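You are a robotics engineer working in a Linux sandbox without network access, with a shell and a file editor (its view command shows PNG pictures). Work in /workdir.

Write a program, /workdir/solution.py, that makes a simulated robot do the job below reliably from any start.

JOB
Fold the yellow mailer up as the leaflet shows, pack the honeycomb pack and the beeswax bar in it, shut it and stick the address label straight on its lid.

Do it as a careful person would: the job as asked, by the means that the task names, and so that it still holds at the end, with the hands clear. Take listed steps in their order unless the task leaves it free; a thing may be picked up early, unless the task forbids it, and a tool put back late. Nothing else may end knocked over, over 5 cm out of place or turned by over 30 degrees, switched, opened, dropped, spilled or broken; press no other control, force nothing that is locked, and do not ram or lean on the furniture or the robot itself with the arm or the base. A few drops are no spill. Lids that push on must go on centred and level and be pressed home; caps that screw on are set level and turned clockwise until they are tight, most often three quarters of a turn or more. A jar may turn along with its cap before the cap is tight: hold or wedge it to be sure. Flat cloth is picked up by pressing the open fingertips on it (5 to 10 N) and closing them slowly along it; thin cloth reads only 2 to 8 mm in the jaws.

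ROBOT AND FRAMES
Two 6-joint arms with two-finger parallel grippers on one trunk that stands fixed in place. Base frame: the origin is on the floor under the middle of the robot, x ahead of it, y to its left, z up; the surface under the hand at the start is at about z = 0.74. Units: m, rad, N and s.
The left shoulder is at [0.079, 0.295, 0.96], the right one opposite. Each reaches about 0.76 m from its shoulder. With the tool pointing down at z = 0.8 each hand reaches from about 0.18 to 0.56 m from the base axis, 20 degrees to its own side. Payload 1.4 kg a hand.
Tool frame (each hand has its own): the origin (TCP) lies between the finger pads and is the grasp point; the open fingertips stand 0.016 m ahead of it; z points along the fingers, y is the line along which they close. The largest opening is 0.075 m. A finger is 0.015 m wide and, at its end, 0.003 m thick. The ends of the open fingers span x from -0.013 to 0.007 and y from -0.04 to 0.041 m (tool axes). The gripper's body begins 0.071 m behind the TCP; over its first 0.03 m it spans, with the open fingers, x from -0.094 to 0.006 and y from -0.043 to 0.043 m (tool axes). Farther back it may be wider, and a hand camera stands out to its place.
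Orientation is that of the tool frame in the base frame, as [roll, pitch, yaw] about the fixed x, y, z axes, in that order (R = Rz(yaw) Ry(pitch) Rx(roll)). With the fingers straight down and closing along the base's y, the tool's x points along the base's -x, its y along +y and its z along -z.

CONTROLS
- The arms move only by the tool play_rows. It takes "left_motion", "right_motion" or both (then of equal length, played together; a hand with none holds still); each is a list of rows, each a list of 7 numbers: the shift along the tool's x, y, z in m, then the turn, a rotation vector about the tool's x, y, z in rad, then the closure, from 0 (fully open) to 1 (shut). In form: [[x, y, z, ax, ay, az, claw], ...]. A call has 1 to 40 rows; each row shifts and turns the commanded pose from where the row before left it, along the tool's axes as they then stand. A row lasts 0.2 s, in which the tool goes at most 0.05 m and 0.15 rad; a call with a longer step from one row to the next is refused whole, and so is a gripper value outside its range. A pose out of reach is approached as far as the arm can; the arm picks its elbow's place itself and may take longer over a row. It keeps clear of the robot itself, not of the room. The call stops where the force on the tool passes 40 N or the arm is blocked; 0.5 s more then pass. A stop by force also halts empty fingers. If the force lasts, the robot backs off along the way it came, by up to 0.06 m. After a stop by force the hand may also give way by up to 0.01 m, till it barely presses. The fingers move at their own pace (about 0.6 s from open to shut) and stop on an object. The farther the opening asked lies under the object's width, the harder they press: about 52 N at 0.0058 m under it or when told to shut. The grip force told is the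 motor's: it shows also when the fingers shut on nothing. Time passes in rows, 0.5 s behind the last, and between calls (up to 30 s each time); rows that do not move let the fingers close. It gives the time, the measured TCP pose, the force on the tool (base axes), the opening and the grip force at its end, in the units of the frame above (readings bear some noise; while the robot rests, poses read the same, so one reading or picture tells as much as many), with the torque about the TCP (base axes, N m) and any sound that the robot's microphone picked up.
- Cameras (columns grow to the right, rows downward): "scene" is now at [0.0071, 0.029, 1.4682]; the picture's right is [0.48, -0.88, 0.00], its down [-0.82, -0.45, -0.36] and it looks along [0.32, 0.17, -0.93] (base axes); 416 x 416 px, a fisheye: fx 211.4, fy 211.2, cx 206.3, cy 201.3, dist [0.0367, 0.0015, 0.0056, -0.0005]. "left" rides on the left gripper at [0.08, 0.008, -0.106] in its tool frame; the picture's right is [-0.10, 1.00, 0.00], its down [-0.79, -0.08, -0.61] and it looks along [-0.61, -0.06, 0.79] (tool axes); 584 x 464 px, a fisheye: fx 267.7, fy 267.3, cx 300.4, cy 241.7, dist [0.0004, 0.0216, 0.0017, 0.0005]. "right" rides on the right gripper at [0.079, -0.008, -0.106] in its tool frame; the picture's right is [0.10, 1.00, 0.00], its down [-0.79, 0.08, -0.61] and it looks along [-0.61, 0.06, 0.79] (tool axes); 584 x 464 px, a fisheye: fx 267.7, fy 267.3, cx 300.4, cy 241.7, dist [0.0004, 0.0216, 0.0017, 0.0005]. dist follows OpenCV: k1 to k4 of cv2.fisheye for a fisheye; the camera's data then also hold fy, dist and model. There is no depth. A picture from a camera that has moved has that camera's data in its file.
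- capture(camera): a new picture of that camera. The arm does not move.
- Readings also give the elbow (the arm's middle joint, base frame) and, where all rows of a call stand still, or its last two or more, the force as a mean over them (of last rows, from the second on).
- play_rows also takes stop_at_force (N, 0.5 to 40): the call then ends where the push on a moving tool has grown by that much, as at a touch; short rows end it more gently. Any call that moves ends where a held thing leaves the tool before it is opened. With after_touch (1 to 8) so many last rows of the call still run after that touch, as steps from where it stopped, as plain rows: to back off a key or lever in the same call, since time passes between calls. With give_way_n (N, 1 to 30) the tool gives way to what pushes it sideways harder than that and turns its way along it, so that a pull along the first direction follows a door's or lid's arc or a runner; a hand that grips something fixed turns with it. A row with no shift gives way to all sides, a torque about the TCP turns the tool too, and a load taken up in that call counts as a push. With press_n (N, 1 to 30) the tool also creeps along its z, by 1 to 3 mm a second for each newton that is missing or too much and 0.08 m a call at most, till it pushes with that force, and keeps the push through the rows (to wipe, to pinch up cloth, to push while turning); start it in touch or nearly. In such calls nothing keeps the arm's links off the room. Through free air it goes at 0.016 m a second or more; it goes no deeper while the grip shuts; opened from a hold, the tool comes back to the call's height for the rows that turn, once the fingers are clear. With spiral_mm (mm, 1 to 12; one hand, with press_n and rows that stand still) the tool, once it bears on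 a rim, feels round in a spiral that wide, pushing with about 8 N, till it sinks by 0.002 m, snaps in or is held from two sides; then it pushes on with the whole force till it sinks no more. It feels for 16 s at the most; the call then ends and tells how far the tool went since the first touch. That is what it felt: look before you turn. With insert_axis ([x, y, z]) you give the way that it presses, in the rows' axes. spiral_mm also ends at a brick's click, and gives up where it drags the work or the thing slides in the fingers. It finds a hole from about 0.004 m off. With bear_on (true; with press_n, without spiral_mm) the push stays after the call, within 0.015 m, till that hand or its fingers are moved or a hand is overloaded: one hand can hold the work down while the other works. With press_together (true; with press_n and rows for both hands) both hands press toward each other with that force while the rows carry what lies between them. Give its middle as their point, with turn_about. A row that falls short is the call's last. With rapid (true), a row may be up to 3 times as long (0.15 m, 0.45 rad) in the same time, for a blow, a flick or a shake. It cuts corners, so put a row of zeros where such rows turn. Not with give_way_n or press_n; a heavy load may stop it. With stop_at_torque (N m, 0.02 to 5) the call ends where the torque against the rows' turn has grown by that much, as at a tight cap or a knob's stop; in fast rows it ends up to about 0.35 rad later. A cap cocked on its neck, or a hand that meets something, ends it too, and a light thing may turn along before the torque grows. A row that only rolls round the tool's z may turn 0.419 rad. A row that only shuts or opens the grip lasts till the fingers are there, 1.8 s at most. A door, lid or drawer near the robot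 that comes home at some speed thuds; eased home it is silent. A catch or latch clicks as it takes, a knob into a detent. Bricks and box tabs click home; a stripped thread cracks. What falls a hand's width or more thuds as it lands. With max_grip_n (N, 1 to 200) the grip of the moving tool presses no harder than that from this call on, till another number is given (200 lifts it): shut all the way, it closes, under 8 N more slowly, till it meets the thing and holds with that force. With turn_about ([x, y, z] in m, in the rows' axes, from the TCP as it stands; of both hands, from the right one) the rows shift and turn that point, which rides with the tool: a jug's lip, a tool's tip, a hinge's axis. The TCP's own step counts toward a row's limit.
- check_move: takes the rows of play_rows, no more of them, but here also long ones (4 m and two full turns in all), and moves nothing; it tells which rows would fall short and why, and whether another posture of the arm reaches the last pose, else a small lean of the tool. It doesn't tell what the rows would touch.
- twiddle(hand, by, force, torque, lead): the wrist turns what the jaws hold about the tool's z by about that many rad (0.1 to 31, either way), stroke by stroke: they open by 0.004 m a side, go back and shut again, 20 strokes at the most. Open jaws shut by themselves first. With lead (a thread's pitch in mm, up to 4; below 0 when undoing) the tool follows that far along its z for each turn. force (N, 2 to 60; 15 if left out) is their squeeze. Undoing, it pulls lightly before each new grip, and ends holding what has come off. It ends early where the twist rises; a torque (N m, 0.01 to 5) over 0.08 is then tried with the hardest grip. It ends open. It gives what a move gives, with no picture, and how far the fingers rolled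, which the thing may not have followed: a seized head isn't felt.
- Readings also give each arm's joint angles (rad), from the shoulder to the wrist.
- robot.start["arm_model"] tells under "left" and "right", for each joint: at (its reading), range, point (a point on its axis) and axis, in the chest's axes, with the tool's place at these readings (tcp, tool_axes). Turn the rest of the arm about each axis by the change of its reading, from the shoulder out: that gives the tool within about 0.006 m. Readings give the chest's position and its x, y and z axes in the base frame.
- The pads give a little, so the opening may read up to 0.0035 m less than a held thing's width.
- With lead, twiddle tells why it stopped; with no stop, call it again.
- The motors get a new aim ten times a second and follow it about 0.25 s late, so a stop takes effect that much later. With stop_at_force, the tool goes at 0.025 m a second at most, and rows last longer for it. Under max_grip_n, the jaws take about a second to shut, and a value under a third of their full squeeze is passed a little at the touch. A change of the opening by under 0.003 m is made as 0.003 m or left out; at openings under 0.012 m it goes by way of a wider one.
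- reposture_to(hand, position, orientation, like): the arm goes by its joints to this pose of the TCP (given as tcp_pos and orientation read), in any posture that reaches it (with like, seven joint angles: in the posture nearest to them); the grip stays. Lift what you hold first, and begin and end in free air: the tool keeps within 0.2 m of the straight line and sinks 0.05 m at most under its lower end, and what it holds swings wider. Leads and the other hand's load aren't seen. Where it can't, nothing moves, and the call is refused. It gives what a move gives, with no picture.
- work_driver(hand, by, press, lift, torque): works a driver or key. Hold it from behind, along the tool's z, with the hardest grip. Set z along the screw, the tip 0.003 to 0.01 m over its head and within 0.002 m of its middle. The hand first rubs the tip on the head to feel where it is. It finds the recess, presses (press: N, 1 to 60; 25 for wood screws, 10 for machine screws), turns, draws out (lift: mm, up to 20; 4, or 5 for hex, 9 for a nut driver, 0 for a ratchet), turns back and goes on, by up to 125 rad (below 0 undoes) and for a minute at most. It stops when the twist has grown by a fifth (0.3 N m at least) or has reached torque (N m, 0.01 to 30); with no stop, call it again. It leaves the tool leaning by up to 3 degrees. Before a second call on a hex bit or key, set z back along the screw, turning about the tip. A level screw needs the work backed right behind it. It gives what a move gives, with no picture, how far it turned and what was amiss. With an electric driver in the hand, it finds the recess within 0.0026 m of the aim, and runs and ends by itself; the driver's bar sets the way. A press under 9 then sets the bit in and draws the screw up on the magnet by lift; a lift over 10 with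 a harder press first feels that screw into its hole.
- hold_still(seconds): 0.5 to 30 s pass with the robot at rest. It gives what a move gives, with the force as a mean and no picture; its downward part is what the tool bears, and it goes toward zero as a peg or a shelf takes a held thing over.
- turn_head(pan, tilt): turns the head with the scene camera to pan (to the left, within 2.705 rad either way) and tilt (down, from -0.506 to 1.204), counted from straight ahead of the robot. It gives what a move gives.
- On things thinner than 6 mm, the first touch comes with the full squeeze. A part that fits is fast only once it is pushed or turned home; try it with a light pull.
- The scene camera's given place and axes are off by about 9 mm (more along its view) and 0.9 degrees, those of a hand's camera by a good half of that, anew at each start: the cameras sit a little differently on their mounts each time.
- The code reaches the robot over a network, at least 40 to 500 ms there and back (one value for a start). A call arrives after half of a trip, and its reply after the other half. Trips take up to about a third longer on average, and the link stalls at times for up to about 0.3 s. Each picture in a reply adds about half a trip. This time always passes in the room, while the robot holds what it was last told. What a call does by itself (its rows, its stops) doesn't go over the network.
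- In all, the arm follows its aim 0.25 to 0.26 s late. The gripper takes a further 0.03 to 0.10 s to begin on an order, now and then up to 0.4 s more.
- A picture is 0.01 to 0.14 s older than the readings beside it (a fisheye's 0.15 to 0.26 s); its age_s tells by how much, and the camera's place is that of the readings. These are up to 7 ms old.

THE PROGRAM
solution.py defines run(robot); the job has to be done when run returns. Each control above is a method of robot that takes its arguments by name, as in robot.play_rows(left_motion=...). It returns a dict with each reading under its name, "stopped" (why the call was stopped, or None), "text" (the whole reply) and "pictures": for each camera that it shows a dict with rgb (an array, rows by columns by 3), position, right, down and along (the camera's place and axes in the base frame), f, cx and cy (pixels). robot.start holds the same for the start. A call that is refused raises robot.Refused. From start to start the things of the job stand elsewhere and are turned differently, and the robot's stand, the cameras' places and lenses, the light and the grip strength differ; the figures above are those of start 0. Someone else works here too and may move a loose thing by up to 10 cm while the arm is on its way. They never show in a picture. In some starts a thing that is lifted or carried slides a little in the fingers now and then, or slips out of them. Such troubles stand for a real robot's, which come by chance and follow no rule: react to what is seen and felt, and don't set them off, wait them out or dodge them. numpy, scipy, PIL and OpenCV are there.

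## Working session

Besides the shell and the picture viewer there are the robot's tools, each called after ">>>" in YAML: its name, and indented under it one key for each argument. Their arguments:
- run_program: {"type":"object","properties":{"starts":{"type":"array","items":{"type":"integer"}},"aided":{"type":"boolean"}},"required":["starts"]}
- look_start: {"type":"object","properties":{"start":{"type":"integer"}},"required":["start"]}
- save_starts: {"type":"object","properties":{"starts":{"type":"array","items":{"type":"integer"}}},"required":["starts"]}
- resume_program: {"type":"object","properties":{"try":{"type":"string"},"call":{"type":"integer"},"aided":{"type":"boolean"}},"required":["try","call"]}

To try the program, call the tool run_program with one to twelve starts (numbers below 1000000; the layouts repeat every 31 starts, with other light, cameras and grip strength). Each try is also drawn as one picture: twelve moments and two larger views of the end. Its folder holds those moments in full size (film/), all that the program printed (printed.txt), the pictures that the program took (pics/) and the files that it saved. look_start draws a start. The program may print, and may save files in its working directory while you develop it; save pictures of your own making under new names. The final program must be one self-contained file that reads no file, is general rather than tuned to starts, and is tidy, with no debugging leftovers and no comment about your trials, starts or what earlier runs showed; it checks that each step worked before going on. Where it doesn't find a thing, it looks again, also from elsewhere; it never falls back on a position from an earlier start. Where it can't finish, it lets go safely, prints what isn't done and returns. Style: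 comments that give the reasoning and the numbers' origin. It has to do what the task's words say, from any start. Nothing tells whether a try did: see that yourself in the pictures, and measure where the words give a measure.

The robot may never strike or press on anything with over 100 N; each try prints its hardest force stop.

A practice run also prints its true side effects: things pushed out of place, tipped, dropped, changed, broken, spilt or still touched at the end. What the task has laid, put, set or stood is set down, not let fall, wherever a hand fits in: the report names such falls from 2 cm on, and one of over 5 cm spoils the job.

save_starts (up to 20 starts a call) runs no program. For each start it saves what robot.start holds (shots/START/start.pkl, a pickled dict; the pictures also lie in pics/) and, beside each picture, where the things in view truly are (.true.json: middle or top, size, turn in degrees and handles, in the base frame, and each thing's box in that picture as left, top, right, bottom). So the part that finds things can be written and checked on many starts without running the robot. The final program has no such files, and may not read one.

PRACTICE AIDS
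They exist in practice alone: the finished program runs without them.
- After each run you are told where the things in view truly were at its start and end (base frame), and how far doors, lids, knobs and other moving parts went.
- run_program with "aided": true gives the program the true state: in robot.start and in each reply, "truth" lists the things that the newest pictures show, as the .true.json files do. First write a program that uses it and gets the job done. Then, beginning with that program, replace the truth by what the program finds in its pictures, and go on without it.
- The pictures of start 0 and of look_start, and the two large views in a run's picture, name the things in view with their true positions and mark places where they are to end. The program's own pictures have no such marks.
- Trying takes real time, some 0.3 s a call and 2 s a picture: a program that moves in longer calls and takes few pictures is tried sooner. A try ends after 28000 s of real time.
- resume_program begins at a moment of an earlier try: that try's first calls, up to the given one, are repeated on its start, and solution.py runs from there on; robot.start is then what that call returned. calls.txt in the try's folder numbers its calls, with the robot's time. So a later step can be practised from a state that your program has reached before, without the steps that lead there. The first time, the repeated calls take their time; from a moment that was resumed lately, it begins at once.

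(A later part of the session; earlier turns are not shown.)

```bash
cd /workdir/dev; cat p_core.py
```

```text
import contextlib
import itertools
import re
from functools import partial

import cv2
import numpy as np
from scipy.spatial import ConvexHull, cKDTree
from scipy.spatial.transform import Rotation
from scipy.stats import qmc

HANDS = ("left", "right")
TABLE = 0.74
X, Y, UP = np.eye(3)


class Upset(Exception):
    """A step has gone wrong in a way that a fresh look and another try may mend."""


class Unfinished(Exception):
    """The job cannot go on."""


def unit(v):
    v = np.asarray(v, float)
    return v / np.linalg.norm(v)


def rot(v):
    """Rotation matrix of a rotation vector (Rodrigues)."""
    return cv2.Rodrigues(np.asarray(v, float))[0]


def rotvec(R):
    return Rotation.from_matrix(R).as_rotvec()


def rx(deg):
    return rot([np.radians(deg), 0, 0])


def ry(deg):
    return rot([0, np.radians(deg), 0])


def rz(deg):
    return rot([0, 0, np.radians(deg)])


def cross(a, b):
    return np.array([a[1] * b[2] - a[2] * b[1], a[2] * b[0] - a[0] * b[2], a[0] * b[1] - a[1] * b[0]])


DOWN = np.diag([-1.0, 1.0, -1.0])
TIP = np.array([0.0, 0.0, 0.016])
JOINTS = [0, 1, 3, 4, 5, 6]
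STIFFNESS = np.array([250, 300, 250, 12, 12, 9.0])


def skin(corners, spacing):
    """Points all over the convex hull of some corners, about spacing apart."""
    corners, points = np.array(corners, float), []
    for a, b, c in corners[ConvexHull(corners).simplices]:
        n = int(max(np.linalg.norm(b - a), np.linalg.norm(c - a), np.linalg.norm(c - b)) / spacing) + 1
        points += [a + (b - a) * i / n + (c - a) * j / n for i in range(n + 1) for j in range(n + 1 - i)]
    points = np.array(points)
    return points[np.unique(np.round(points / spacing), axis=0, return_index=True)[1]]


def block(xs, ys, zs):
    return np.array([[x, y, z] for x in xs for y in ys for z in zs], float)


def tube(a, b, radius, rings):
    u = unit(cross(b - a, [0.3, 0.5, 0.8]))
    v = cross(unit(b - a), u)
    turn = np.arange(10)[:, None] * np.pi / 5
    return (np.linspace(a, b, rings)[:, None] + radius * (np.cos(turn) * u + np.sin(turn) * v)).reshape(-1, 3)


# The hand's shape in tool axes. A finger is a triangular blade: straight on the camera's side, sloping by 45 degrees on
# the other, 3 mm thick at its end. Behind it come the gripper's body, its motor and the camera on a stalk.
BLADE = np.r_[skin(np.r_[block((6, -6), (0, 3), (16,)), block((6,), (0, 22), (-55,)), block((-60,), (0, 24), (-35, -55))], 6),
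              skin(np.r_[block((6,), (0, 22), (-55, -71)), block((-60,), (0, 24), (-35,)), block((-100,), (0, 28), (-45, -71))], 10)] / 1000
PALM = np.r_[skin(block((-94, 6), (-43, 43), (-101, -71)), 12), tube(np.array([-44, 0, -101]), np.array([-44, 0, -200]), 33, 7),
             tube(np.array([-10, 0, -100]), np.array([80, 0, -122]), 12, 8), skin(block((68, 98), (-22, 22), (-136, -104)), 10)] / 1000


class Arm:
    """One arm's kinematics, as read and as it truly stands."""

    load = np.zeros((0, 3))

    def __init__(self, name, start):
        m = start["arm_model"][name]
        self.name = name
        chest = np.array(start["chest position"])
        self.at = np.array(m["at"])[JOINTS]
        self.range = np.array(m["range"])[JOINTS]
        self.point = np.array(m["point"])[JOINTS] + chest
        self.axis = np.array([unit(m["axis"][j]) for j in JOINTS])
        self.tcp = np.array(m["tcp"]) + chest
        self.tool = Rotation.from_matrix(np.array(m["tool_axes"]).T).as_matrix()
        # errors: 6 joint offsets, foot turn and shift, camera mount turn and shift
        self.err = np.zeros(18)
        self.aim = None
        self.miss = 0.0  # dev
        self.read(start)
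        self.sync()
        self.q_home = self.q

    def read(self, reply):
        n = self.name
        self.q = np.array(reply[n + "_joint angles"])[JOINTS]
        self.p = np.array(reply[n + "_tcp_pos"])
        self.R = Rotation.from_euler("xyz", reply[n + "_orientation"]).as_matrix()
        self.force = np.array(reply.get(n + "_mean force", reply[n + "_wrist_force"]))
        self.width = reply[n + "_grip_width"]

    def sync(self):
        self.cmd = (self.p, self.R)
        self.aim = Aim(*self.pose(), self.aim.claw if self.aim else 0.0)
        self.q_goal = self.q

    def chain(self, q):
        R, t = np.eye(3), np.zeros(3)
        axes, points = [], []
        for j in range(6):
            a, p = R @ self.axis[j], R @ self.point[j] + t
            axes.append(a)
            points.append(p)
            Q = rot(a * (q[j] - self.at[j]))
            R, t = Q @ R, Q @ (t - p) + p
        return R @ self.tcp + t, R @ self.tool, np.array(axes), np.array(points)

    def true_chain(self, q, err=None):
        err = self.err if err is None else err
        p, R, axes, points = self.chain(q + err[:6])
        F, foot = rot(err[6:9]), self.point[0]
        return F @ (p - foot) + foot + err[9:12], F @ R, axes @ F.T, (points - foot) @ F.T + foot + err[9:12]

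    def exact_q(self):
        """Joint angles refined by the pose reading, which has more digits."""
        p, R, axes, points = self.chain(self.q)
        J = np.vstack([np.cross(axes, p - points).T, axes.T * 0.1])
        e = np.r_[self.p - p, rotvec(self.R @ R.T) * 0.1]
        return self.q + np.linalg.solve(J.T @ J + 1e-4 * np.eye(6), J.T @ e)

    def pose(self):
        """True place of the shut fingertips and the tool's axes."""
        p, R = self.true_chain(self.exact_q())[:2]
        return p + R @ TIP, R

    def solve(self, tip, R, q):
        """Joint angles for a true pose, and how far they miss it."""
        p = tip - R @ TIP
        for _ in range(40):
            pq, Rq, axes, points = self.true_chain(q)
            e = np.r_[p - pq, rotvec(R @ Rq.T) * 0.2]
            miss = np.linalg.norm(e)
            if miss < 2e-5:
                break
            J = np.vstack([np.cross(axes, pq - points).T, axes.T * 0.2])
            step = np.linalg.solve(J.T @ J + 1e-5 * np.eye(6), J.T @ e)
            step *= min(1.0, 0.4 / np.abs(step).max())
            new = np.clip(q + step, self.range[:, 0] + 0.01, self.range[:, 1] - 0.01)
            if np.abs(new - q).max() < 1e-5:
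                break
            q = new
        return q, miss

    def posture(self, aim):
        """The joint angles for an aim; None unless there is room to spare at the joints and the elbow is not yet straight."""
        # the fourth joint lies about 0.25 m behind the fingertips, which rules most poses out at once
        if np.linalg.norm(aim.tip() + aim.R @ [-0.044, 0, -0.256] - self.point[1]) > 0.55:
            return None
        q, miss = self.solve(aim.tip(), aim.R, self.q_home)
        points = self.chain(q)[3]
        spare = np.minimum(q - self.range[:, 0], self.range[:, 1] - q).min()
        return q if miss < 1e-3 and spare > 0.08 and np.linalg.norm(points[3] - points[1]) < 0.497 else None

    def aim_at(self, q, claw):
        p, R = self.true_chain(q)[:2]
        return Aim(p + R @ TIP, R, claw)

    def shape(self, q, claw):
        """Points on the hand, the wrist and the forearm."""
        p, R, axes, at = self.true_chain(q)
        finger = BLADE + [0, 0.0375 * (1 - claw), 0]
        return np.r_[np.r_[finger, finger * [1, -1, 1], PALM, self.load] @ R.T + p, tube(at[3] - 0.038 * axes[3], at[3] + 0.038 * axes[3], 0.033, 5),
                     tube(at[4] - 0.07 * axes[4], at[4] + 0.02 * axes[4], 0.03, 6), tube(at[3], at[2] + 0.04 * UP, 0.03, 14)]

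    def sweep(self, aims):
        return np.vstack([self.shape(self.solve(aim.tip(), aim.R, self.q_home)[0], aim.claw) for aim in aims])

    def row(self, aim):
        """The row that takes the commanded pose to an aim."""
        self.q_goal, miss = self.solve(aim.tip(), aim.R, self.q_goal)
        self.miss = max(self.miss, miss)  # dev
        axes, points = self.true_chain(self.q_goal)[2:]
        p, R = self.chain(self.q_goal + (np.cross(axes, aim.p - points) @ aim.push + axes @ aim.twist) / STIFFNESS)[:2]
        p0, R0 = self.cmd
        shift, turn = R0.T @ (p - p0), rotvec(R0.T @ R)
        # a row that would be too long is cut to the limit; the next one makes up for it
        part = 1 / max(1, np.linalg.norm(shift) / 0.0495, np.linalg.norm(turn) / 0.149)
        self.cmd, self.aim = (p0 + R0 @ shift * part, R0 @ rot(turn * part)), aim
        return [float(v) for v in np.r_[shift * part, turn * part, aim.claw]]

    def where(self):
        """True place of the tool point that the last aim was about."""
        tip, R = self.pose()
        return tip + R @ (self.aim.at - TIP)


class Aim:
    """Where a point of the tool (at) is to be, the tool's axes, the closure and the force it is to exert."""

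    twist = np.zeros(3)

    def __init__(self, p, R, claw, at=TIP, push=(0, 0, 0), twist=(0, 0, 0)):
        self.p, self.R, self.claw = np.asarray(p, float), R, float(claw)
        self.at, self.push, self.twist = np.asarray(at, float), np.asarray(push, float), np.asarray(twist, float)

    def tip(self):
        return self.p + self.R @ (TIP - self.at)

    def but(self, shift=0.0, **changes):
        values = dict(p=self.p + shift, R=self.R, claw=self.claw, at=self.at, push=self.push, twist=self.twist)
        return Aim(**{**values, **changes})

    def turned(self, point, Q):
        return self.but(p=point + Q @ (self.p - point), R=Q @ self.R)

    def toward(self, other, t):
        p = self.p + self.R @ (other.at - self.at)
        R = self.R @ rot(rotvec(self.R.T @ other.R) * t)
        return Aim(p + (other.p - p) * t, R, other.claw, other.at, self.push + (other.push - self.push) * t,
                   self.twist + (other.twist - self.twist) * t)


class Rig:
    def __init__(self, robot):
        self.robot = robot
        self.reply, self.clicks, self.blocked = robot.start, 0, set()
        self.arms = {h: Arm(h, robot.start) for h in HANDS}

    def note(self, reply):
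        self.reply = reply
        self.clicks += (reply.get("heard") or "").count("click")
        for arm in self.arms.values():
            arm.read(reply)
        return reply

    def anchor(self, hand):
        """Rows are relative; an absolute order to stay put tells what the commanded pose is."""
        arm = self.arms[hand]
        p, R = arm.p, arm.R
        try:
            self.note(self.robot.reposture_to(hand=hand, position=p.tolist(), like=list(self.reply[hand + "_joint angles"]),
                                              orientation=Rotation.from_matrix(R).as_euler("xyz").tolist()))
        except self.robot.Refused:
            pass
        arm.sync()
        arm.cmd = (p, R)

    def move(self, paths, step=0.035, turn=0.12, rest=0, tries=3, **options):
        """paths: {hand: [Aim, ...]}, equally long, with straight lines between."""
        steps = {hand: [] for hand in paths}
        for goals in zip(*paths.values()):
            starts = [(steps[hand] or [self.arms[hand].aim])[-1] for hand in paths]
            n = max(max(1, np.linalg.norm(b.tip() - a.tip()) / step, np.linalg.norm(rotvec(a.R.T @ b.R)) / turn, np.linalg.norm(b.push - a.push) / 3)
                    for a, b in zip(starts, goals))
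            for hand, a, b in zip(paths, starts, goals):
                steps[hand] += [a.toward(b, t) for t in np.linspace(0, 1, int(np.ceil(n - 1e-6)) + 1)[1:]]
        steps = {hand: aims + aims[-1:] * rest for hand, aims in steps.items()}
        count = len(steps[hand])
        for first in range(0, count, 40):
            rows = {hand + "_motion": [self.arms[hand].row(aim) for aim in aims[first:first + 40]] for hand, aims in steps.items()}
            self.misses(paths)  # dev
            reply = self.note(self.robot.play_rows(**rows, **options))
            if reply["stopped"] or "out of reach" in reply["text"]:
                print("stopped:", reply["stopped"], [l for l in reply["text"].split("\n") if "out of reach" in l])  # dev
                # a stop voids the commands of both arms, so a hand that was holding has to bear on again
                resting = {hand: [arm.aim] for hand, arm in self.arms.items() if hand not in paths}
                for hand in HANDS:
                    self.anchor(hand)
                if resting and tries:
                    self.move(resting, tries=0)
                # Card that springs off a finger counts as a thing lost, and a row that falls short ends the call.
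                # Only a blocked moving hand is a reason to give up.
                short = re.search(r"out of reach.*?row (\d+)", reply["text"])
                row = re.search(r"row (\d+) \((\w+) hand", reply["stopped"] or "")
                if reply["stopped"] and (not row or row[2] in paths and "left the tool" not in reply["stopped"]):
                    self.blocked.update(paths)
                    raise Upset("a hand has met something in its way")
                done = first + (int(row[1]) - 1 if row else int(short[1]) if short else count)
                if tries and done < count:
                    self.move({hand: aims[done:] for hand, aims in steps.items()}, step, turn, 0, tries - 1, **options)
                return

    def go(self, hand, *path, **options):
        self.move({hand: path}, **options)

    def wait(self, seconds):
        self.note(self.robot.hold_still(seconds=seconds))


def tool(jaws, camera, lean=0.0, pitch=0.0):
    """Tool axes: fingers down, closing along jaws, the camera on the given side; the tips are then swung
    away from the camera by pitch and toward jaws by lean (degrees)."""
    x = cross(UP, jaws)
    x = unit(x) * np.sign(x @ camera)
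    R = np.c_[x, cross(-UP, x), -UP]
    return rot(cross(-UP, unit(jaws)) * np.radians(lean)) @ rot(cross(UP, x) * np.radians(pitch)) @ R


def fingertip(R, toward, opening):
    """The tool point at the gripping face's end, on the finger that lies toward this direction. It is the corner
    on the camera's side, which is lowest when the tips swing away from the camera."""
    return TIP + [0.006, np.sign(R[:, 1] @ toward) * opening / 2000, 0]


def corner(R):
    """The lowest corner of the shut fingertips."""
    return TIP + [0.006, -0.003 * np.sign(R[2, 1]), 0]


def claw(opening):
    """The closure for an opening in mm."""
    return 1 - opening / 75
```

```bash
cd /workdir/dev; cat p_box.py p_plan.py p_run.py
```

```text
# The blank as it lies flat, in mm: x to its right, y toward the lid, origin in the middle of the floor.
# Each panel: its parent, a point of its crease, the way it points from there, and its outline.
CARD = 2.6
PANELS = {
    "floor": (None, (0, 0), (0, 1), [(-98, -59), (98, -59), (98, 59), (-98, 59)]),
    "front": ("floor", (0, -59), (0, -1), [(-94.7, -59), (-94.7, -116.5), (94.7, -116.5), (94.7, -59)]),
    "back": ("floor", (0, 59), (0, 1), [(94.7, 59), (94.7, 117), (-94.7, 117), (-94.7, 59)]),
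    "lid": ("back", (0, 117), (0, 1), [(87, 117), (87, 231.7), (-87, 231.7), (-87, 117)]),
    "tuck": ("lid", (0, 231.7), (0, 1), [(82.5, 231.7), (82.5, 262), (80, 274), (74, 281), (64, 284), (-64, 284),
                                         (-74, 281), (-80, 274), (-82.5, 262), (-82.5, 231.7)]),
}
SIDE_PANELS = {
    "front ear": ("front", (94.7, -88), [(94.7, -114.8), (123, -113.2), (148.5, -100), (148.5, -62), (94.7, -62)]),
    "back ear": ("back", (94.7, 88), [(94.7, 62), (148.5, 62), (148.5, 100), (123, 113.2), (94.7, 114.8)]),
    "wing": ("lid", (87, 188), [(87, 119.5), (100, 123.5), (110, 131), (122, 146), (135.5, 168), (135.5, 209), (87, 225.5)]),
    "outer": ("floor", (98, 0), [(98, -60.5), (156, -60.5), (156, 60.5), (98, 60.5)]),
    "top": ("outer", (156, 0), [(156, -56.5), (163, -56.3), (163, 56.3), (156, 56.5)]),
    "inner": ("top", (163, 0), [(163, -56.3), (218, -53.5), (218, 53.5), (163, 56.3)]),
}
SIGN = {"left": -1, "right": 1}
for _side, _s in SIGN.items():
    for _name, (_parent, _at, _outline) in SIDE_PANELS.items():
        PANELS[f"{_side} {_name}"] = (f"{_side} {_parent}" if _parent in SIDE_PANELS else _parent, (_s * _at[0], _at[1]), (_s, 0),
                                      [(_s * x, y) for x, y in _outline[::_s]])
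SLABS = [(name, np.array([(x, y, z) for x, y in outline for z in (-CARD / 2, CARD / 2)])) for name, (*_, outline) in PANELS.items()]
SLABS += [(side + " inner", block((s * 218, s * 220.5), (t * 21, t * 41), (-CARD / 2, CARD / 2))) for side, s in SIGN.items() for t in (-1, 1)]
FACES = {name: skin([(x, y, z) for x, y in panel[3] for z in (-0.1, 0.1)], 5) for name, panel in PANELS.items()}


class Box:
    """Where the mailer is and how far each crease is folded (degrees)."""

    def __init__(self, x, y, yaw, angles=None):
        self.x, self.y, self.yaw = x, y, yaw
        self.angles = dict.fromkeys(PANELS, 0.0) if angles is None else dict(angles)

    @property
    def R(self):
        return rz(self.yaw)

    def p(self, x, y, z):
        """A place given in the mailer's axes (mm over the table), in the base frame."""
        return np.array([self.x, self.y, TABLE]) + self.R @ np.array([x, y, z], float) / 1000

    def local(self, p):
        return self.R.T @ (p - [self.x, self.y, TABLE]) * 1000

    def frames(self, angles=None):
        """For each panel the turn and shift that take the flat card's middle plane to the mailer's axes."""
        angles = {**self.angles, **(angles or {})}
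        frames = {"floor": (np.eye(3), np.array([0, 0, CARD / 2]))}
        for name, (parent, at, out, _) in PANELS.items():
            if parent:
                R, t = frames[parent]
                Q, at = rot(np.array([out[1], -out[0], 0]) * np.radians(angles[name])), np.array([*at, 0])
                frames[name] = (R @ Q, t + R @ (at - Q @ at))
        return frames

    def on(self, name, point, angles=None):
        """A point of a panel (as given on the flat blank) and the panel's axes, in the base frame."""
        R, t = self.frames(angles)[name]
        return self.p(*(R @ np.array(point, float) + t)), self.R @ R

    def at(self, x, y, yaw, **angles):
        return Box(x, y, yaw, {**self.angles, **angles})

    def bodies(self):
        """The corners of each convex part, in the base frame."""
        frames, R, middle = self.frames(), self.R, self.p(0, 0, 0)
        return [(corners @ frames[name][0].T + frames[name][1]) @ R.T / 1000 + middle for name, corners in SLABS]

    def standing(self, angles=None, but=()):
        """Points on all the card that stands clear of the table."""
        points = np.vstack([FACES[name] @ R.T + t for name, (R, t) in self.frames(angles).items() if name == "floor" or name not in but])
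        return points[points[:, 2] > 12] @ self.R.T / 1000 + self.p(0, 0, 0)

    def spots(self):
        """Places (mailer's axes) where a fingertip can press: on card that lies flat, away from edges and from what stands."""
        frames = self.frames()
        flat = np.zeros((420, 460), np.uint8)
        for name, (*_, outline) in PANELS.items():
            if frames[name][0][2, 2] > 0.99:
                cv2.fillPoly(flat, [np.int32(outline) + [230, 125]], 1)
        inside = cv2.distanceTransform(flat, cv2.DIST_L2, 5)
        spots = np.array([(x, y, CARD) for x in range(-210, 211, 15) for y in range(-105, 280, 15) if inside[y + 125, x + 230] > 22])
        standing = self.standing()
        if len(standing):
            tree = cKDTree((standing - self.p(0, 0, 0)) @ self.R[:, :2] * 1000)
            spots = spots[tree.query(spots[:, :2])[0] > 70]
        return spots


class Thing:
    """A block that stands on the table: its middle, the way its length points, and its size in mm."""

    def __init__(self, x, y, yaw, size, base=TABLE):
        self.x, self.y, self.yaw, self.size, self.base = x, y, yaw, size, base

    def p(self, x, y, z):
        return np.array([self.x, self.y, self.base]) + rz(self.yaw) @ np.array([x, y, z], float) / 1000

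    def at(self, x, y, yaw):
        return Thing(x, y, yaw, self.size, self.base)

    def bodies(self):
        length, width, height = self.size
        return [block((-length / 2, length / 2), (-width / 2, width / 2), (0, height)) @ rz(self.yaw).T / 1000 + self.p(0, 0, 0)]

    def points(self):
        return skin(self.bodies()[0], 0.006)


def patches(*rectangles):
    """Points 10 mm apart over some rectangles (x from, x to, y from, y to)."""
    return np.vstack([block(np.linspace(x0, x1, int(abs(x1 - x0) / 10) + 2), np.linspace(y0, y1, int((y1 - y0) / 10) + 2), [0])
                      for x0, x1, y0, y1 in rectangles])


def look_up(image, points):
    col, row = np.moveaxis(np.round(cells(points[..., :2])).astype(int), -1, 0)
    return image[np.clip(row, 0, image.shape[0] - 1), np.clip(col, 0, image.shape[1] - 1)]


def placed(points, box):
    return points @ box.R.T / 1000 + box.p(0, 0, 0)


# The room that each part of the work takes, in the mailer's axes: the card, and the parts of a hand that are lower than the
# feeder's top (on the right) or the goods' (on the left). The figures follow from the hand's shape and its aims.
BLANK = np.vstack([np.linspace([*a, 0], [*b, 0], 5) for *_, outline in PANELS.values() for a, b in zip(outline, outline[1:] + outline[:1])])
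FLAT_WORK = np.r_[BLANK, patches((140, 213, 60, 185), (-272, -218, -45, 50), (-190, -140, 60, 145))]
ROLL_WORK = patches((-130, 330, -65, 60), (220, 300, -168, -65), (218, 264, 60, 95))
LID_WORK = patches((-150, 150, -90, 90))
# The blank turns about a point 50 mm behind the floor's middle, where its enclosing circle is least.
PIVOT = np.array([0, 50, 0])


class Table:
    """The table's top and what stands on it besides the things of the job, as the scene camera shows it."""

    def __init__(self, view, known):
        opened = lambda mask: grown(~grown(~mask, 0.007), 0.007)
        blue = view.map("yellow") < -0.5
        _, parts, stats, _ = cv2.connectedComponentsWithStats(np.uint8(opened(blue)))
        top = fill([RASTER[blue & (parts > 0) & (stats[parts, cv2.CC_STAT_AREA] * CELL ** 2 > 0.01)]])
        self.inside = distance(~top)
        # card may hang over the front edge; behind the table's middle, whatever is not blue may be the leaflet
        self.other = opened(~blue & ~grown(view.covers(*known), 0.012) & (top | (RASTER[..., 0] > 0.5)))
        rim = RASTER[::4, ::4][(self.other & grown(~self.other, 0.012) & (RASTER[..., 0] < 0.8))[::4, ::4]]
        self.wall = np.vstack([np.c_[rim, np.full(len(rim), TABLE + z)] for z in np.arange(0, 0.28, 0.012)])

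    def clearance(self, things):
        """How far each cell is from the nearest obstacle; below 0 inside one."""
        taken = self.other | fill(body for thing in things for body in thing.bodies())
        return distance(taken) - distance(~taken)

    def station(self, work, fixed, loose, near, spread):
        """A place for the mailer, its front toward the robot: near a wanted one, with room for the work and on the table."""
        free, goods = self.clearance(fixed), [distance(fill(thing.bodies())) for thing in loose]

        def cost(box):
            points = placed(work, box)
            short = max(0.018 - look_up(free, points).min(), 0.025 - look_up(self.inside, box.p(0, -81, 0)), 0)
            return (np.sum(((np.array([box.x, box.y]) - near) / spread) ** 2) + (short / 0.004) ** 2
                    + sum(0.7 * (look_up(good, points).min() < 0.025) for good in goods))

        return min((Box(x, y, -90) for x in np.arange(0.38, 0.451, 0.005) for y in np.arange(-0.12, 0.261, 0.005)), key=cost)


class Route:
    """The cheapest ways to slide and turn the flat blank to a goal, on a grid of 2 cm and 10 degrees."""

    STEP = np.array([0.02, 0.02, 10])
    MOVES = np.array([move for move in np.ndindex(3, 3, 3) if move != (1, 1, 1)]) - 1
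    # a turn of 10 degrees takes the fingertips about 3 cm
    LENGTHS = np.linalg.norm(MOVES * [0.02, 0.02, 0.03], axis=1)

    def __init__(self, table, fixed, loose, goal):
        self.goal, self.first = goal, np.r_[goal.p(*PIVOT)[:2], goal.yaw] - self.STEP * [10, 18, 0]
        free, goods = table.clearance(fixed), distance(fill(body for thing in loose for body in thing.bodies()))
        middles = (np.stack(np.meshgrid(range(21), range(37), indexing="ij"), -1) * 0.02 + self.first[:2])
        cost = np.zeros((21, 37, 36))
        for k in range(36):
            points = middles[:, :, None] + ((BLANK - PIVOT) @ rz(goal.yaw + 10 * k).T)[:, :2] / 1000
            near = np.maximum(0.045 - look_up(free, points).min(2), 0) / 0.01
            hanging = np.maximum(np.mean(look_up(table.inside, points) == 0, 2) - 0.05, 0) / 0.05
            far = np.maximum(np.linalg.norm((middles - [0.43, 0]) * [1, 0.5], axis=2) - 0.08, 0) / 0.03
            cost[..., k] = 1 + near ** 3 + 1000 * np.mean(look_up(free, points) <= 0, 2) + hanging ** 2 + far ** 2 + (look_up(goods, points).min(2) < 0.03)
        cost[[0, -1]] = cost[:, [0, -1]] = 1e6
        self.cost, self.togo = cost, np.full(cost.shape, np.inf)
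        self.togo[10, 18, 0] = 0
        for _ in range(70):
            for move, length in zip(self.MOVES, self.LENGTHS):
                self.togo = np.minimum(self.togo, np.roll(self.togo, -move, (0, 1, 2)) + cost * length)

    def poses(self, box):
        """The blank's poses from where it is to the goal."""
        here = np.r_[box.p(*PIVOT)[:2], box.yaw]
        node, path = np.clip(np.round((here - self.first) / self.STEP).astype(int), [1, 1, -999], [19, 35, 999]), [here]
        index = lambda node: tuple(np.transpose(node % self.cost.shape))
        while self.togo[index(node)] > 0:
            node = node + self.MOVES[np.argmin(self.togo[index(node + self.MOVES)] + self.cost[index(node)] * self.LENGTHS)]
            path.append(self.first + node * self.STEP)
        path = np.array(path[:max(len(path) - 1, 1)] + [self.first + node * self.STEP])
        path[1:-1] = (path[:-2] + path[1:-1] + path[2:]) / 3
        return [box.at(*(np.array([x, y]) - (rz(yaw) @ PIVOT)[:2] / 1000), yaw) for x, y, yaw in path]


def run(robot):
    job = Job(robot)
    steps = job.steps()
    for k, (_, step) in enumerate(steps):
        try:
            step()
        except (Upset, Unfinished, robot.Refused) as trouble:
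            print(f"Stopped: {trouble}. Not done: {'; '.join(name for name, _ in steps[k:])}.")
            job.give_up()
            return
    print("The mailer is folded, packed, shut and labelled.")
```

```bash
cd /workdir/dev; cat p_work.py x_dev.py
```

```text
OTHER = {"left": "right", "right": "left"}
# the front edge of the robot's trunk, on which the arms stand
TRUNK = skin(block((0.1, 0.14), (-0.4, 0.4), (0.85, 0.9)), 0.015)
# Of each thing: its size in mm, the height it lies at, its kind of colour, and the side of the table where the search begins.
THINGS = {"feeder": ((120, 112, 76), TABLE, "dark", -0.3), "label": ((50, 80, 0.2), TABLE + 0.0755, "white", -0.3),
          "bar": ((75, 32, 20), TABLE, "yellow", 0.3), "pack": ((84, 57, 27), TABLE, "pale", 0.3)}


def gap(points, tree):
    return min(tree.query(points, distance_upper_bound=0.04)[0].min(), 0.04)


def near(a, b, metres, degrees, symmetry=360):
    """Whether two poses lie within some distance and angle of each other."""
    return np.hypot(a.x - b.x, a.y - b.y) < metres and abs((a.yaw - b.yaw + symmetry / 2) % symmetry - symmetry / 2) < degrees


class Room:
    """How much room a hand has, as a part of what it needs: 38 mm to the robot, 10 mm to card and things, 15 mm over the table."""

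    def __init__(self, arm, hard, soft):
        self.arm = arm
        self.hard, self.soft = cKDTree(np.vstack([TRUNK] + hard)), cKDTree(np.vstack([TRUNK] + soft))

    def at(self, q, claw, tips=True):
        """Without tips, the fingers' ends may come down to the table."""
        points = self.arm.shape(q, claw)
        low = points[:, 2] if tips else points[np.linalg.norm(points - self.arm.aim_at(q, claw).p, axis=1) > 0.06, 2]
        return min(gap(points, self.hard) / 0.038, gap(points, self.soft) / 0.01, (low.min() - TABLE) / 0.015)

    def best(self, choices, aims=lambda choice: choice, least=-1.0):
        """The first of the choices whose aims are all in reach and have room, else the one that has most."""
        best = (least, None)
        for choice in choices:
            room = 1.0
            for aim in aims(choice):
                q = self.arm.posture(aim)
                room = min(room, least if q is None else self.at(q, aim.claw, False))
                if room <= best[0]:
                    break
            if room > best[0]:
                best = (room, choice)
            if room >= 1:
                break
        if best[0] < 0.8: print("tight", self.arm.name, round(best[0], 2))  # dev
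        if best[1] is None:
            raise Upset(f"the {self.arm.name} hand does not reach there")
        return best[1]


class Worker:
    """What all steps need: moving through free air, pressing, pinching, and knowing where things are."""

    def __init__(self, robot):
        self.rig = Rig(robot)
        self.arms = self.rig.arms
        self.eyes = Eyes(self.rig)
        # only the middle of the first search: the blank is looked for within 35 cm of it, turned any way
        self.box = Box(0.45, 0, 0)
        # the part of its silhouette that the mailer left unfilled at the last look, in square cm
        self.misfit = 0.0
        self.things = {}
        # where each hand took up what it carries
        self.origins = {}
        self.table = None

    def room(self, hand, folds=(), beside=None, but=()):
        """The room left by the things and the card (but for those named), by the card in further states (folds),
        and by the other hand at some aims (beside)."""
        other = self.arms[OTHER[hand]]
        beside = [other.aim] if beside is None else beside
        soft = [fold if isinstance(fold, np.ndarray) else self.box.standing(fold, but) for fold in (None, *folds)]
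        soft += [thing.points() for name, thing in self.things.items() if name not in but]
        return Room(self.arms[hand], [other.sweep(beside)] if beside else [], soft + ([self.table.wall] if self.table else []))

    def travel(self, hand, goal, rest=0):
        """Go through free air. Lines between postures stay in reach; detours lead over the top or round by the shoulder."""
        arm, room, out = self.arms[hand], self.room(hand), -SIGN[hand]
        start = arm.aim
        posture = lambda aim, q=arm.q_home: arm.solve(aim.tip(), aim.R, q)[0]
        first, last = arm.q_goal, posture(goal)
        enough = min(1, room.at(first, start.claw) * 0.9, room.at(last, goal.claw) * 0.9)
        lifts = np.array([(0, 0, 0), (0, 0, 0.06), (0, 0, 0.13), (-0.05, out * 0.06, 0.08), (0, out * 0.12, 0.1), (0, 0, 0.22)])
        outs, ins = [posture(start.but(lift), first) for lift in lifts], [posture(goal.but(lift), last) for lift in lifts]
        middles = [[]] + [[posture(Aim([0.33, out * 0.33, TABLE + z], DOWN, 0))] for z in (0.16, 0.26)]
        routes = [[first, a] + middle + [b, last] for a in outs for b in ins for middle in middles]
        known = {}

        def leg(a, b):
            if (id(a), id(b)) not in known:
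                postures = np.linspace(a, b, int(np.abs(b - a).max() / 0.05) + 2)
                known[id(a), id(b)] = min(room.at(q, start.claw if a is first else goal.claw) for q in postures)
            return known[id(a), id(b)]

        best = (-np.inf, None)
        for route in sorted(routes, key=lambda route: np.linalg.norm(np.diff(route, axis=0), axis=1).sum()):
            least = np.inf
            for a, b in zip(route, route[1:]):
                least = min(least, leg(a, b))
                if least <= best[0]:
                    break
            else:
                best = (least, route)
                if least >= enough:
                    break
        if best[0] < enough: print("tight travel", hand, round(best[0], 2), round(enough, 2))  # dev
        path = []
        for a, b in zip(best[1], best[1][1:]):
            p, q = arm.aim_at(a, 0), arm.aim_at(b, 0)
            rows = max(np.linalg.norm(q.p - p.p) / 0.04, np.linalg.norm(rotvec(p.R.T @ q.R)) / 0.125, np.abs(b - a).max() / 0.15)
            path += [arm.aim_at(q, start.claw if a is first else goal.claw) for q in np.linspace(a, b, int(np.ceil(rows - 0.02)) + 1)[1:]]
        self.rig.go(hand, *path, goal, step=0.049, turn=0.148, rest=rest)

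    def touch(self, hand, aim):
        """Come down on something, and give the shift from the aim to its true height. The calibration leaves up to 5 mm of doubt
        about that. The arm yields 0.7 mm to a newton, and the hand another 0.2 mm, which the readings do not show."""
        arm = self.arms[hand]
        self.rig.go(hand, aim.but(UP * 0.004), aim.but(-UP * 0.004), step=0.004, rest=1)
        # in free air the reading stays within 4 N and the hand within 4 mm of its aim
        if arm.force[2] < 7 and arm.where()[2] - arm.aim.p[2] < 0.0055:
            self.rig.go(hand, aim.but(-UP * 0.008), rest=1)
        self.show("touch", hand)  # dev
        return UP * (arm.where()[2] - aim.p[2] + 0.0002 * arm.force[2])

    def press(self, hand, aim, force):
        """Touch first, then bear on: a fingertip that is loaded in the air runs sideways."""
        self.rig.go(hand, aim.but(self.touch(hand, aim) - UP * 0.0002 * force, push=-UP * force), rest=1)
        self.show("press", hand)  # dev

    def pressing(self, hand, points):
        """Ways to press on some points with the lowest corner of the shut fingertips, upright hands first."""
        turns = [tool(rz(yaw) @ Y, rz(yaw) @ -X, lean, pitch) for yaw in sorted(range(-120, 121, 20), key=lambda yaw: abs(yaw - 10 * SIGN[hand]))
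                 for pitch in (0, 15, 30, 42) for lean in (0, -15, 15, -30, 30, -42, 42)]
        return [[Aim(p, R, 1, corner(R)) for p in points] for R in sorted(turns, key=lambda R: round(R[2, 2], 3)) if R[2, 2] < -0.63]

    def pinch(self, hand, aim, depth=0.03, shut=None):
        """Come along the fingers, and shut them on card."""
        self.travel(hand, aim.but(-aim.R[:, 2] * depth))
        self.confirm()
        self.rig.go(hand, aim, step=0.015)
        self.rig.go(hand, shut or aim.but(claw=1), rest=1)
        self.show("pinched", hand)  # dev
        self.check_pinch(hand)

    def check_pinch(self, hand):
        # card of 2.6 mm reads 1.3 to 2.5 mm, since the pads give
        if self.arms[hand].width < 0.0007:
            raise Upset(f"the {hand} hand has no card between its fingers")

    def let_go(self, hand, depth=0.045):
        aim = self.arms[hand].aim
        aim = aim.but(claw=min(aim.claw, claw(25)), push=np.zeros(3), twist=np.zeros(3))
        self.rig.blocked.discard(hand)
        self.rig.go(hand, aim, rest=2, max_grip_n=200)
        self.rig.go(hand, aim.but(-aim.R[:, 2] * depth), step=0.02)

    def stow(self, *hands):
        """Let go of the card, and take the hands out of the scene camera's view of the table."""
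        for hand in hands or HANDS:
            arm, aside = self.arms[hand], Aim([0.22, -SIGN[hand] * 0.52, 0.97], rz(-SIGN[hand] * 40) @ DOWN, 1)
            if (hand in self.rig.blocked or arm.aim.claw == 1 and arm.width > 0.0007) and not len(arm.load):
                self.let_go(hand)
            elif arm.aim.push.any():
                slack = arm.aim.but(push=np.zeros(3))
                self.rig.go(hand, slack, slack.but(-slack.R[:, 2] * 0.01 + UP * 0.015))
            if not np.allclose(arm.aim.p, aside.p, atol=0.03):
                self.travel(hand, aside)

    def give_up(self):
        """Take back what is carried, let go, and get out of the way."""
        for hand, arm in self.arms.items():
            with contextlib.suppress(Upset, self.rig.robot.Refused):
                if len(arm.load):
                    self.travel(hand, self.origins[hand].but(UP * 0.02))
                    self.rig.go(hand, self.origins[hand], step=0.005, rest=1)
                    arm.load = Arm.load
                    self.rig.go(hand, arm.aim.but(claw=0), arm.aim.but(UP * 0.05, claw=0), step=0.01, max_grip_n=200)
                self.stow(hand)

    def views(self):
        """Pictures of the table to search in: straight ahead, then with the head turned other ways."""
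        self.stow()
        yield self.eyes.view()
        for pan, tilt in ((0.5, 1.1), (-0.5, 1.1), (0, 0.9)):
            self.rig.robot.turn_head(pan=pan, tilt=tilt)
            self.rig.wait(0.5)
            view = self.eyes.view()
            self.rig.robot.turn_head(pan=0, tilt=1.2)
            yield view

    def locate(self, view, box, *wider):
        """The mailer in a picture: where it was, or else in ever wider searches (metres, degrees). Gives it and the part of its outline that was found."""
        loose = {name: 8 for name, angle in box.angles.items() if angle}
        best, found = view.refine(box, "yellow", loose)
        for reach, turn in ((0.13, 35), *wider):
            other, better = view.refine(view.match(box, "yellow", reach, range(-turn, turn + 1, 5))[0], "yellow", loose, (8, 5, 3, 2))
            if better > 1.2 * found:
                best, found = other, better
            if found > 0.7:
                break
        return box.at(best.x, best.y, best.yaw), found

    def glance(self, view, others=(), wider=()):
        """Find the mailer, folded as is thought unless one of some other states fills its silhouette better by 5 square cm. Tells whether it was seen."""
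        fits = [self.locate(view, self.box.at(self.box.x, self.box.y, self.box.yaw, **state), *wider) for state in ({}, *others)]
        gains = [view.agreement(box) + 5 * (k == 0) for k, (box, _) in enumerate(fits)]
        box, found = fits[np.argmax(gains)]
        self.seen(view, box, found, gains)  # dev
        if found > 0.35:
            self.box, self.misfit = box, view.misses(box)
        return found > 0.35

    def look(self, *others):
        """Find the mailer and whatever else has been moved. Gives the picture."""
        for view in self.views():
            # the folded box looks much the same from behind, so only the flat blank is tried all the way round
            if self.glance(view, others, [(0.35, 80 if self.box.angles["back"] else 180)]):
                gone = [name for name, thing in self.things.items() if thing.base == TABLE and view.misses(thing) > 4]
                for name in gone + ["label"] * ("feeder" in gone and "label" in self.things):
                    self.find(name, view)
                return view
        raise Unfinished("the mailer was not found")

    def moved(self):
        """The mailer may have been moved while a hand was on its way."""
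        return self.eyes.view().misses(self.box) > self.misfit + 4

    def confirm(self):
        if self.moved():
            raise Upset("the mailer is not where it was")

    def spot(self, view, name, reach):
        """A thing's place in one picture, or None."""
        size, base, kind, side = THINGS[name]
        known = [] if name == "label" else [self.box] + [thing for other, thing in self.things.items() if other != name]
        thing, _ = view.match(self.things.get(name, Thing(0.45, side, 0, size, base)), kind, reach, range(0, 180, 10), known)
        # the silhouette changes with the place, so it is drawn anew where the thing was found
        thing, score = view.match(thing, kind, 0.04, range(-8, 9, 4), known)
        thing, found = view.refine(thing, kind, radii=(5, 3, 2) if view.source[0] == "scene" else (12, 7, 4, 2))
        self.spotted(view, name, thing, score, found)  # dev
        return thing if score > 0.42 and found > 0.25 else None

    def find(self, name, view=None):
        for view in itertools.chain([view] if view else [], self.views()):
            thing = self.spot(view, name, 0.4)
            if thing:
                self.things[name] = thing
                return thing
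        raise Unfinished(f"the {name} was not found")

    def viewpoints(self, hand, count):
        """Postures of many kinds from which a hand's camera sees the blank in the half of its picture that the fingers leave free."""
        arm, room, middle, chosen = self.arms[hand], self.room(hand), self.box.p(*PIVOT), []
        out = np.degrees(np.arctan2(*(middle - arm.point[0])[1::-1]))
        for turn, lean, pitch, back in qmc.Halton(4, seed=len(self.eyes.sights)).random(300):
            R = rz(out + 160 * turn - 80) @ tool(Y, -X, 70 * lean - 35, 45 * pitch)
            aim = Aim(middle - R @ (unit([-0.35, 0, 1]) * (0.22 + 0.11 * back) + [0.08, 0, -0.122]), R, 1)
            q = arm.posture(aim)
            if q is not None and aim.p[2] > TABLE + 0.07 and room.at(q, 1) >= 1:
                chosen.append((q, aim))
                if len(chosen) == count:
                    break
        while chosen:
            chosen.sort(key=lambda choice: np.abs(choice[0] - arm.q_goal).max())
            yield chosen.pop(0)[1]

    def calibrate(self, count):
        """The readings are some degrees off. The blank's known outline, seen from many postures, tells by how much."""
        eyes, todo, view = self.eyes, list(HANDS), self.look()
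        eyes.blanks.append(self.box)
        eyes.sight(view)
        for _ in range(5):
            hand, before, first = todo[0], self.box, len(eyes.sights)
            for aim in self.viewpoints(hand, count):
                self.travel(hand, aim, rest=1)
                eyes.sight(eyes.view(hand))
            view = self.look()
            # the pictures count only if the blank has lain still meanwhile
            if near(before, self.box, 0.004, 1) and len(eyes.sights) >= first + count // 2:
                todo.pop(0)
            else:
                del eyes.sights[first:]
                eyes.blanks.append(self.box)
            eyes.sight(view)
            if not todo:
                eyes.calibrate()
                for arm in self.arms.values():
                    arm.aim = arm.aim_at(arm.q_goal, arm.aim.claw)
                self.box = eyes.blanks[-1]
                return
        raise Unfinished("the hands' cameras did not see the blank well")

import time, pickle, os, base64, io, zlib, traceback
np.set_printoptions(precision=1, suppress=True, linewidth=170)
_log=open('log.txt','w')
def print(*a):
    _log.write(' '.join(str(x) for x in a)+'\n'); _log.flush()
def pname(n):
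    n=n[14:]
    return {'front wall':'front','back wall':'back','tuck flap':'tuck'}.get(n) or n.replace('lid wing','wing').replace('wall top','top').replace(' wall','')
def short(n): return n if ' ' not in n else n[0].upper()+''.join(w[0] for w in n.split()[1:])
n4=1
class Dev:
    gauge=(0j,1+0j); things={}; first=0; true=None; shown={}; rec=[]; calls=0; job=None; extra=''
def read_truth(reply):
    T=reply.get('truth')
    if not T: return
    if Dev.true is None: Dev.true=Box(0,0,0)
    T=[dict(t) for t in T]
    for t in T:
        for k in('centre','pivot'):
            if k in t: c=Dev.gauge[0]+Dev.gauge[1]*complex(*t[k][:2]); t[k]=[round(float(c.real),3+(n4)),round(float(c.imag),3+n4),t[k][2]]
        if 'yaw' in t: t['yaw']=round(float(t['yaw']+np.degrees(np.angle(Dev.gauge[1]))),1)
    B=Dev.true; P=[];Q=[]
    for t in T:
        if t['name']=='yellow mailer': B.x,B.y=t['centre'][:2]; B.yaw=t['yaw']; B.tilt=t['tilt']; P.append((0,0)); Q.append(t['centre'][:2])
        elif 'now' in t: B.angles[pname(t['name'])]=t['now']
        else:
            for n in THINGS:
                if t['name'].endswith(n) and 'centre' in t:
                    o=Dev.things.get(n); Dev.things[n]=t
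                    if o and n!='label' and Dev.job and n in Dev.job.things and np.linalg.norm(np.subtract(o['centre'],t['centre']))>0.012: print('  MOVED',n,o['centre'],o['yaw'],'->',t['centre'],t['yaw'],t['tilt'])
    fr=B.frames()
    for t in T:
        if 'now' in t:
            n=pname(t['name']); R,o=fr[n]; a=PANELS[n][1]
            if n in('front','back','lid','tuck') or n.split()[1] in('outer','top','inner'): P.append((R@[*a,0]+o)[:2]/1000); Q.append(t['pivot'][:2])
    if len(P)>=4:
        P=np.array(P)@[1,1j];Q=np.array(Q)@[1,1j]; r=np.sum((Q-Q.mean())*np.conj(P-P.mean())); r/=abs(r); o=Q.mean()-r*P.mean()
        B.x,B.y,B.yaw=o.real,o.imag,np.degrees(np.angle(r))
def snap(job,q,w):
    b=Dev.true or job.box
    if b: Dev.rec.append(dict(q=q,w=w,box=(b.x,b.y,b.yaw,dict(b.angles)),tag=job.tag))
class Spy:
    def __init__(s,r): s.r=r; s.start=r.start; s.Refused=r.Refused
    def __getattr__(s,n):
        def f(**k):
            o=getattr(s.r,n)(**k); Dev.calls+=1; read_truth(o)
            for l in o['text'].split('\n'):
                if any(w in l for w in('sound','heard','click','thud','slip','left the')): print('  >>',l[:200])
            if Dev.job and n!='capture':
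                for q,w in o.get('trace',[({h:np.array(o[h+'_joint angles'])[JOINTS] for h in HANDS},{h:o[h+'_grip_width'] for h in HANDS})]): snap(Dev.job,q,w)
            return o
        return f
def show(job,tag,*hands):
    B=Dev.true
    if B is None: return
    o=[f'{len(Dev.rec)-1} {tag}']; M=job.box
    for h in hands:
        a=job.arms[h]; o.append(f"{h[0]}:{M.local(a.where())} lag{M.R.T@(a.where()-a.aim.p)*1000} F{M.R.T@a.force}"+(f" w{a.width*1000:.1f} g{job.rig.reply[h+'_finger_force']:.0f}" if job.rig.reply[h+'_finger_force']>1 else ''))
    d=M.local(B.p(0,0,0)); dy=(B.yaw-M.yaw+180)%360-180
    if np.hypot(*d[:2])>1.5 or abs(dy)>0.7: o.append(f'M({d[0]:.0f},{d[1]:.0f},{dy:.0f})')
    if getattr(B,'tilt',0): o.append(f'tilt{B.tilt}')
    for n,v in B.angles.items():
        if abs(v-Dev.shown.get(n,0))>=1.5: o.append(f'{short(n)}={v:.0f}'); Dev.shown[n]=v
    print(*o)
def spoil(job,side):
    job.spoilt=getattr(job,'spoilt',{}); n=job.spoilt[side]=job.spoilt.get(side,0)+1
    return job.rig.robot.start['time']==0 and SPOIL and n<=3 and round(job.rig.robot.start['left_tcp_pos'][0],4) in SPOIL
SPOIL=[0.3098,0.2617]
Job.spoil=spoil
Job.show=show; Job.tag=''
def misses(rig,paths):
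    for hand in paths:
        a=rig.arms[hand]
        if a.miss>0.002: print("out of reach",a.name,np.round(a.aim.p*1000),round(a.miss,4),np.degrees(a.q_goal))
        a.miss=0.0
Rig.misses=misses
def planned(job,view):
    print("stations",[(round(b.x,3),round(b.y,3)) for b in job.stations.values()])
    pickle.dump(dict(lens=view.lens,p=view.p,R=view.R,box=(job.box.x,job.box.y,job.box.yaw),things={n:(t.x,t.y,t.yaw,t.size,t.base) for n,t in job.things.items()}),open('plan.pkl','wb'))
Job.planned=planned
wrap=lambda a,m=360:(a+m/2)%m-m/2
def seen(job,view,box,found,gains):
    if len(gains)>1: print('  states',np.round(np.array(gains)-gains[0]+5))
    B=Dev.true
    if B is None: print('  look',round(box.x*1000),round(box.y*1000),round(box.yaw,1),f'found{found:.2f}'); return
    e=B.local(box.p(0,0,0)); m=job.box.local(B.p(0,0,0))
    print(f'  look ({B.x*1000:.0f},{B.y*1000:.0f},{B.yaw:.0f}) err({e[0]:.1f},{e[1]:.1f},{wrap(box.yaw-B.yaw):.1f}) found{found:.2f} moved({m[0]:.0f},{m[1]:.0f},{wrap(B.yaw-job.box.yaw):.0f})',
          *[f'{short(n)}{box.angles[n]:.0f}/{B.angles[n]:.0f}' for n in PANELS if abs(box.angles[n]-B.angles[n])>8])
    Dev.views.append(dict(tag=job.tag,lens={k:v for k,v in view.lens.items()},p=view.p,R=view.R,true=(B.x,B.y,B.yaw,dict(B.angles)),belief=(job.box.x,job.box.y,job.box.yaw,dict(job.box.angles)),q={h:(a.q,a.width) for h,a in job.arms.items()}))
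def spotted(job,view,name,thing,score,found):
    t=Dev.things.get(name)
    print(f'  spot {view.source[0]} {name} ({thing.x*1000:.0f},{thing.y*1000:.0f},{thing.yaw:.0f}) score{score:.2f} found{found:.2f}',
          f"err({(thing.x-t['centre'][0])*1000:.1f},{(thing.y-t['centre'][1])*1000:.1f},{wrap(thing.yaw-t['yaw'],180):.1f})" if t else '')
def measured(job,view,bodies,held,found):
    t=Dev.things.get('label')
    print('  held',held,f'found{found:.2f}',bodies[0].mean(0)*1000,t and (t['centre'],t['yaw'],t['tilt']))
Job.seen=seen;Job.spotted=spotted;Job.measured=measured;Dev.views=[]
_cal=Job.calibrate
def calibrate(job,count):
    _cal(job,count);B=Dev.true;print('  cal',len(job.eyes.sights),'res',np.sqrt(np.mean(job.eyes.res**2)).round(2),'worst',np.sqrt(np.mean(job.eyes.res**2,1)).max().round(2))
    if B:
        r=np.exp(1j*np.radians(job.box.yaw-B.yaw));o=complex(job.box.x,job.box.y)-r*complex(B.x,B.y);print('  gauge',round((job.box.x-B.x)*1000,1),round((job.box.y-B.y)*1000,1),round(wrap(job.box.yaw-B.yaw),1))
        Dev.gauge=(o+r*Dev.gauge[0],r*Dev.gauge[1]);Dev.things={};job.rig.wait(0.5)
Job.calibrate=calibrate
class Saver(pickle.Pickler):
    def persistent_id(s,o):
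        if isinstance(o,Spy): return 'robot'
        if isinstance(o,type) and globals().get(o.__name__) is o and o.__module__==Job.__module__: return o.__name__
        if isinstance(o,np.ndarray) and o.ndim==3 and o.dtype==np.uint8: return 'None'
        if isinstance(o,View): return 'None'
class Loader(pickle.Unpickler):
    def persistent_load(s,n): return s.robot if n=='robot' else globals().get(n)
def save_state(job,name):
    f=io.BytesIO(); Saver(f).dump(dict(gauge=Dev.gauge,true=Dev.true,things=Dev.things,shown=Dev.shown,job=job))
    pickle.dump(dict(calls=Dev.calls,data=zlib.compress(f.getvalue())),open(f'state_{name}.pkl','wb'))
EXPECT=dict(rbe=['right back ear'],lbe=['left back ear'],lfe=['left front ear'],rfe=['right front ear'],front=['front'],lr=['left inner'],rr=['right inner'],rw=['right wing'],lw=['left wing'])
def run(robot):
    global RUN
    t0=time.time(); robot=Spy(robot)
    if STATE and robot.start['time']>0:
        RUN,st=STATE[min(STATE,key=lambda t:abs(t-robot.start['time']))]; st=pickle.loads(base64.b64decode(st)); L=Loader(io.BytesIO(zlib.decompress(st['data']))); L.robot=robot; d=L.load()
        Dev.gauge=d.get('gauge',Dev.gauge); Dev.first=Dev.calls=st['calls']; Dev.true,Dev.things,Dev.shown,job=d['true'],d['things'],d['shown'],d['job']
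    else: job=Job(robot)
    Dev.job=job
    try:
        for name,(_,f) in zip(NAMES,job.steps()):
            if name not in RUN: continue
            save_state(job,name); job.tag=name; print('==',name,job.rig.reply['time'],Dev.calls,round(time.time()-t0)); f(); job.show('done')
            if Dev.true and name in EXPECT:
                bad=[(k,Dev.true.angles[k]) for k in EXPECT[name] if Dev.true.angles[k]<70]
                if bad: print('FAILED',bad); break
        else: print('== DONE',job.rig.reply['time'],Dev.calls,round(time.time()-t0))
        save_state(job,'end')
    except Exception as e:
        print('FAILED',repr(e)); print(traceback.format_exc()[-900:] if not isinstance(e,(Unfinished,Upset)) else '')
    finally:
        pickle.dump(dict(rec=Dev.rec,err={h:a.err for h,a in job.arms.items()}),open('rec.pkl','wb')); pickle.dump(Dev.views,open('views.pkl','wb'))
NAMES='find bring rbe front lfe lbe rfe lr rr pack rw lw tuck close label'.split()
```

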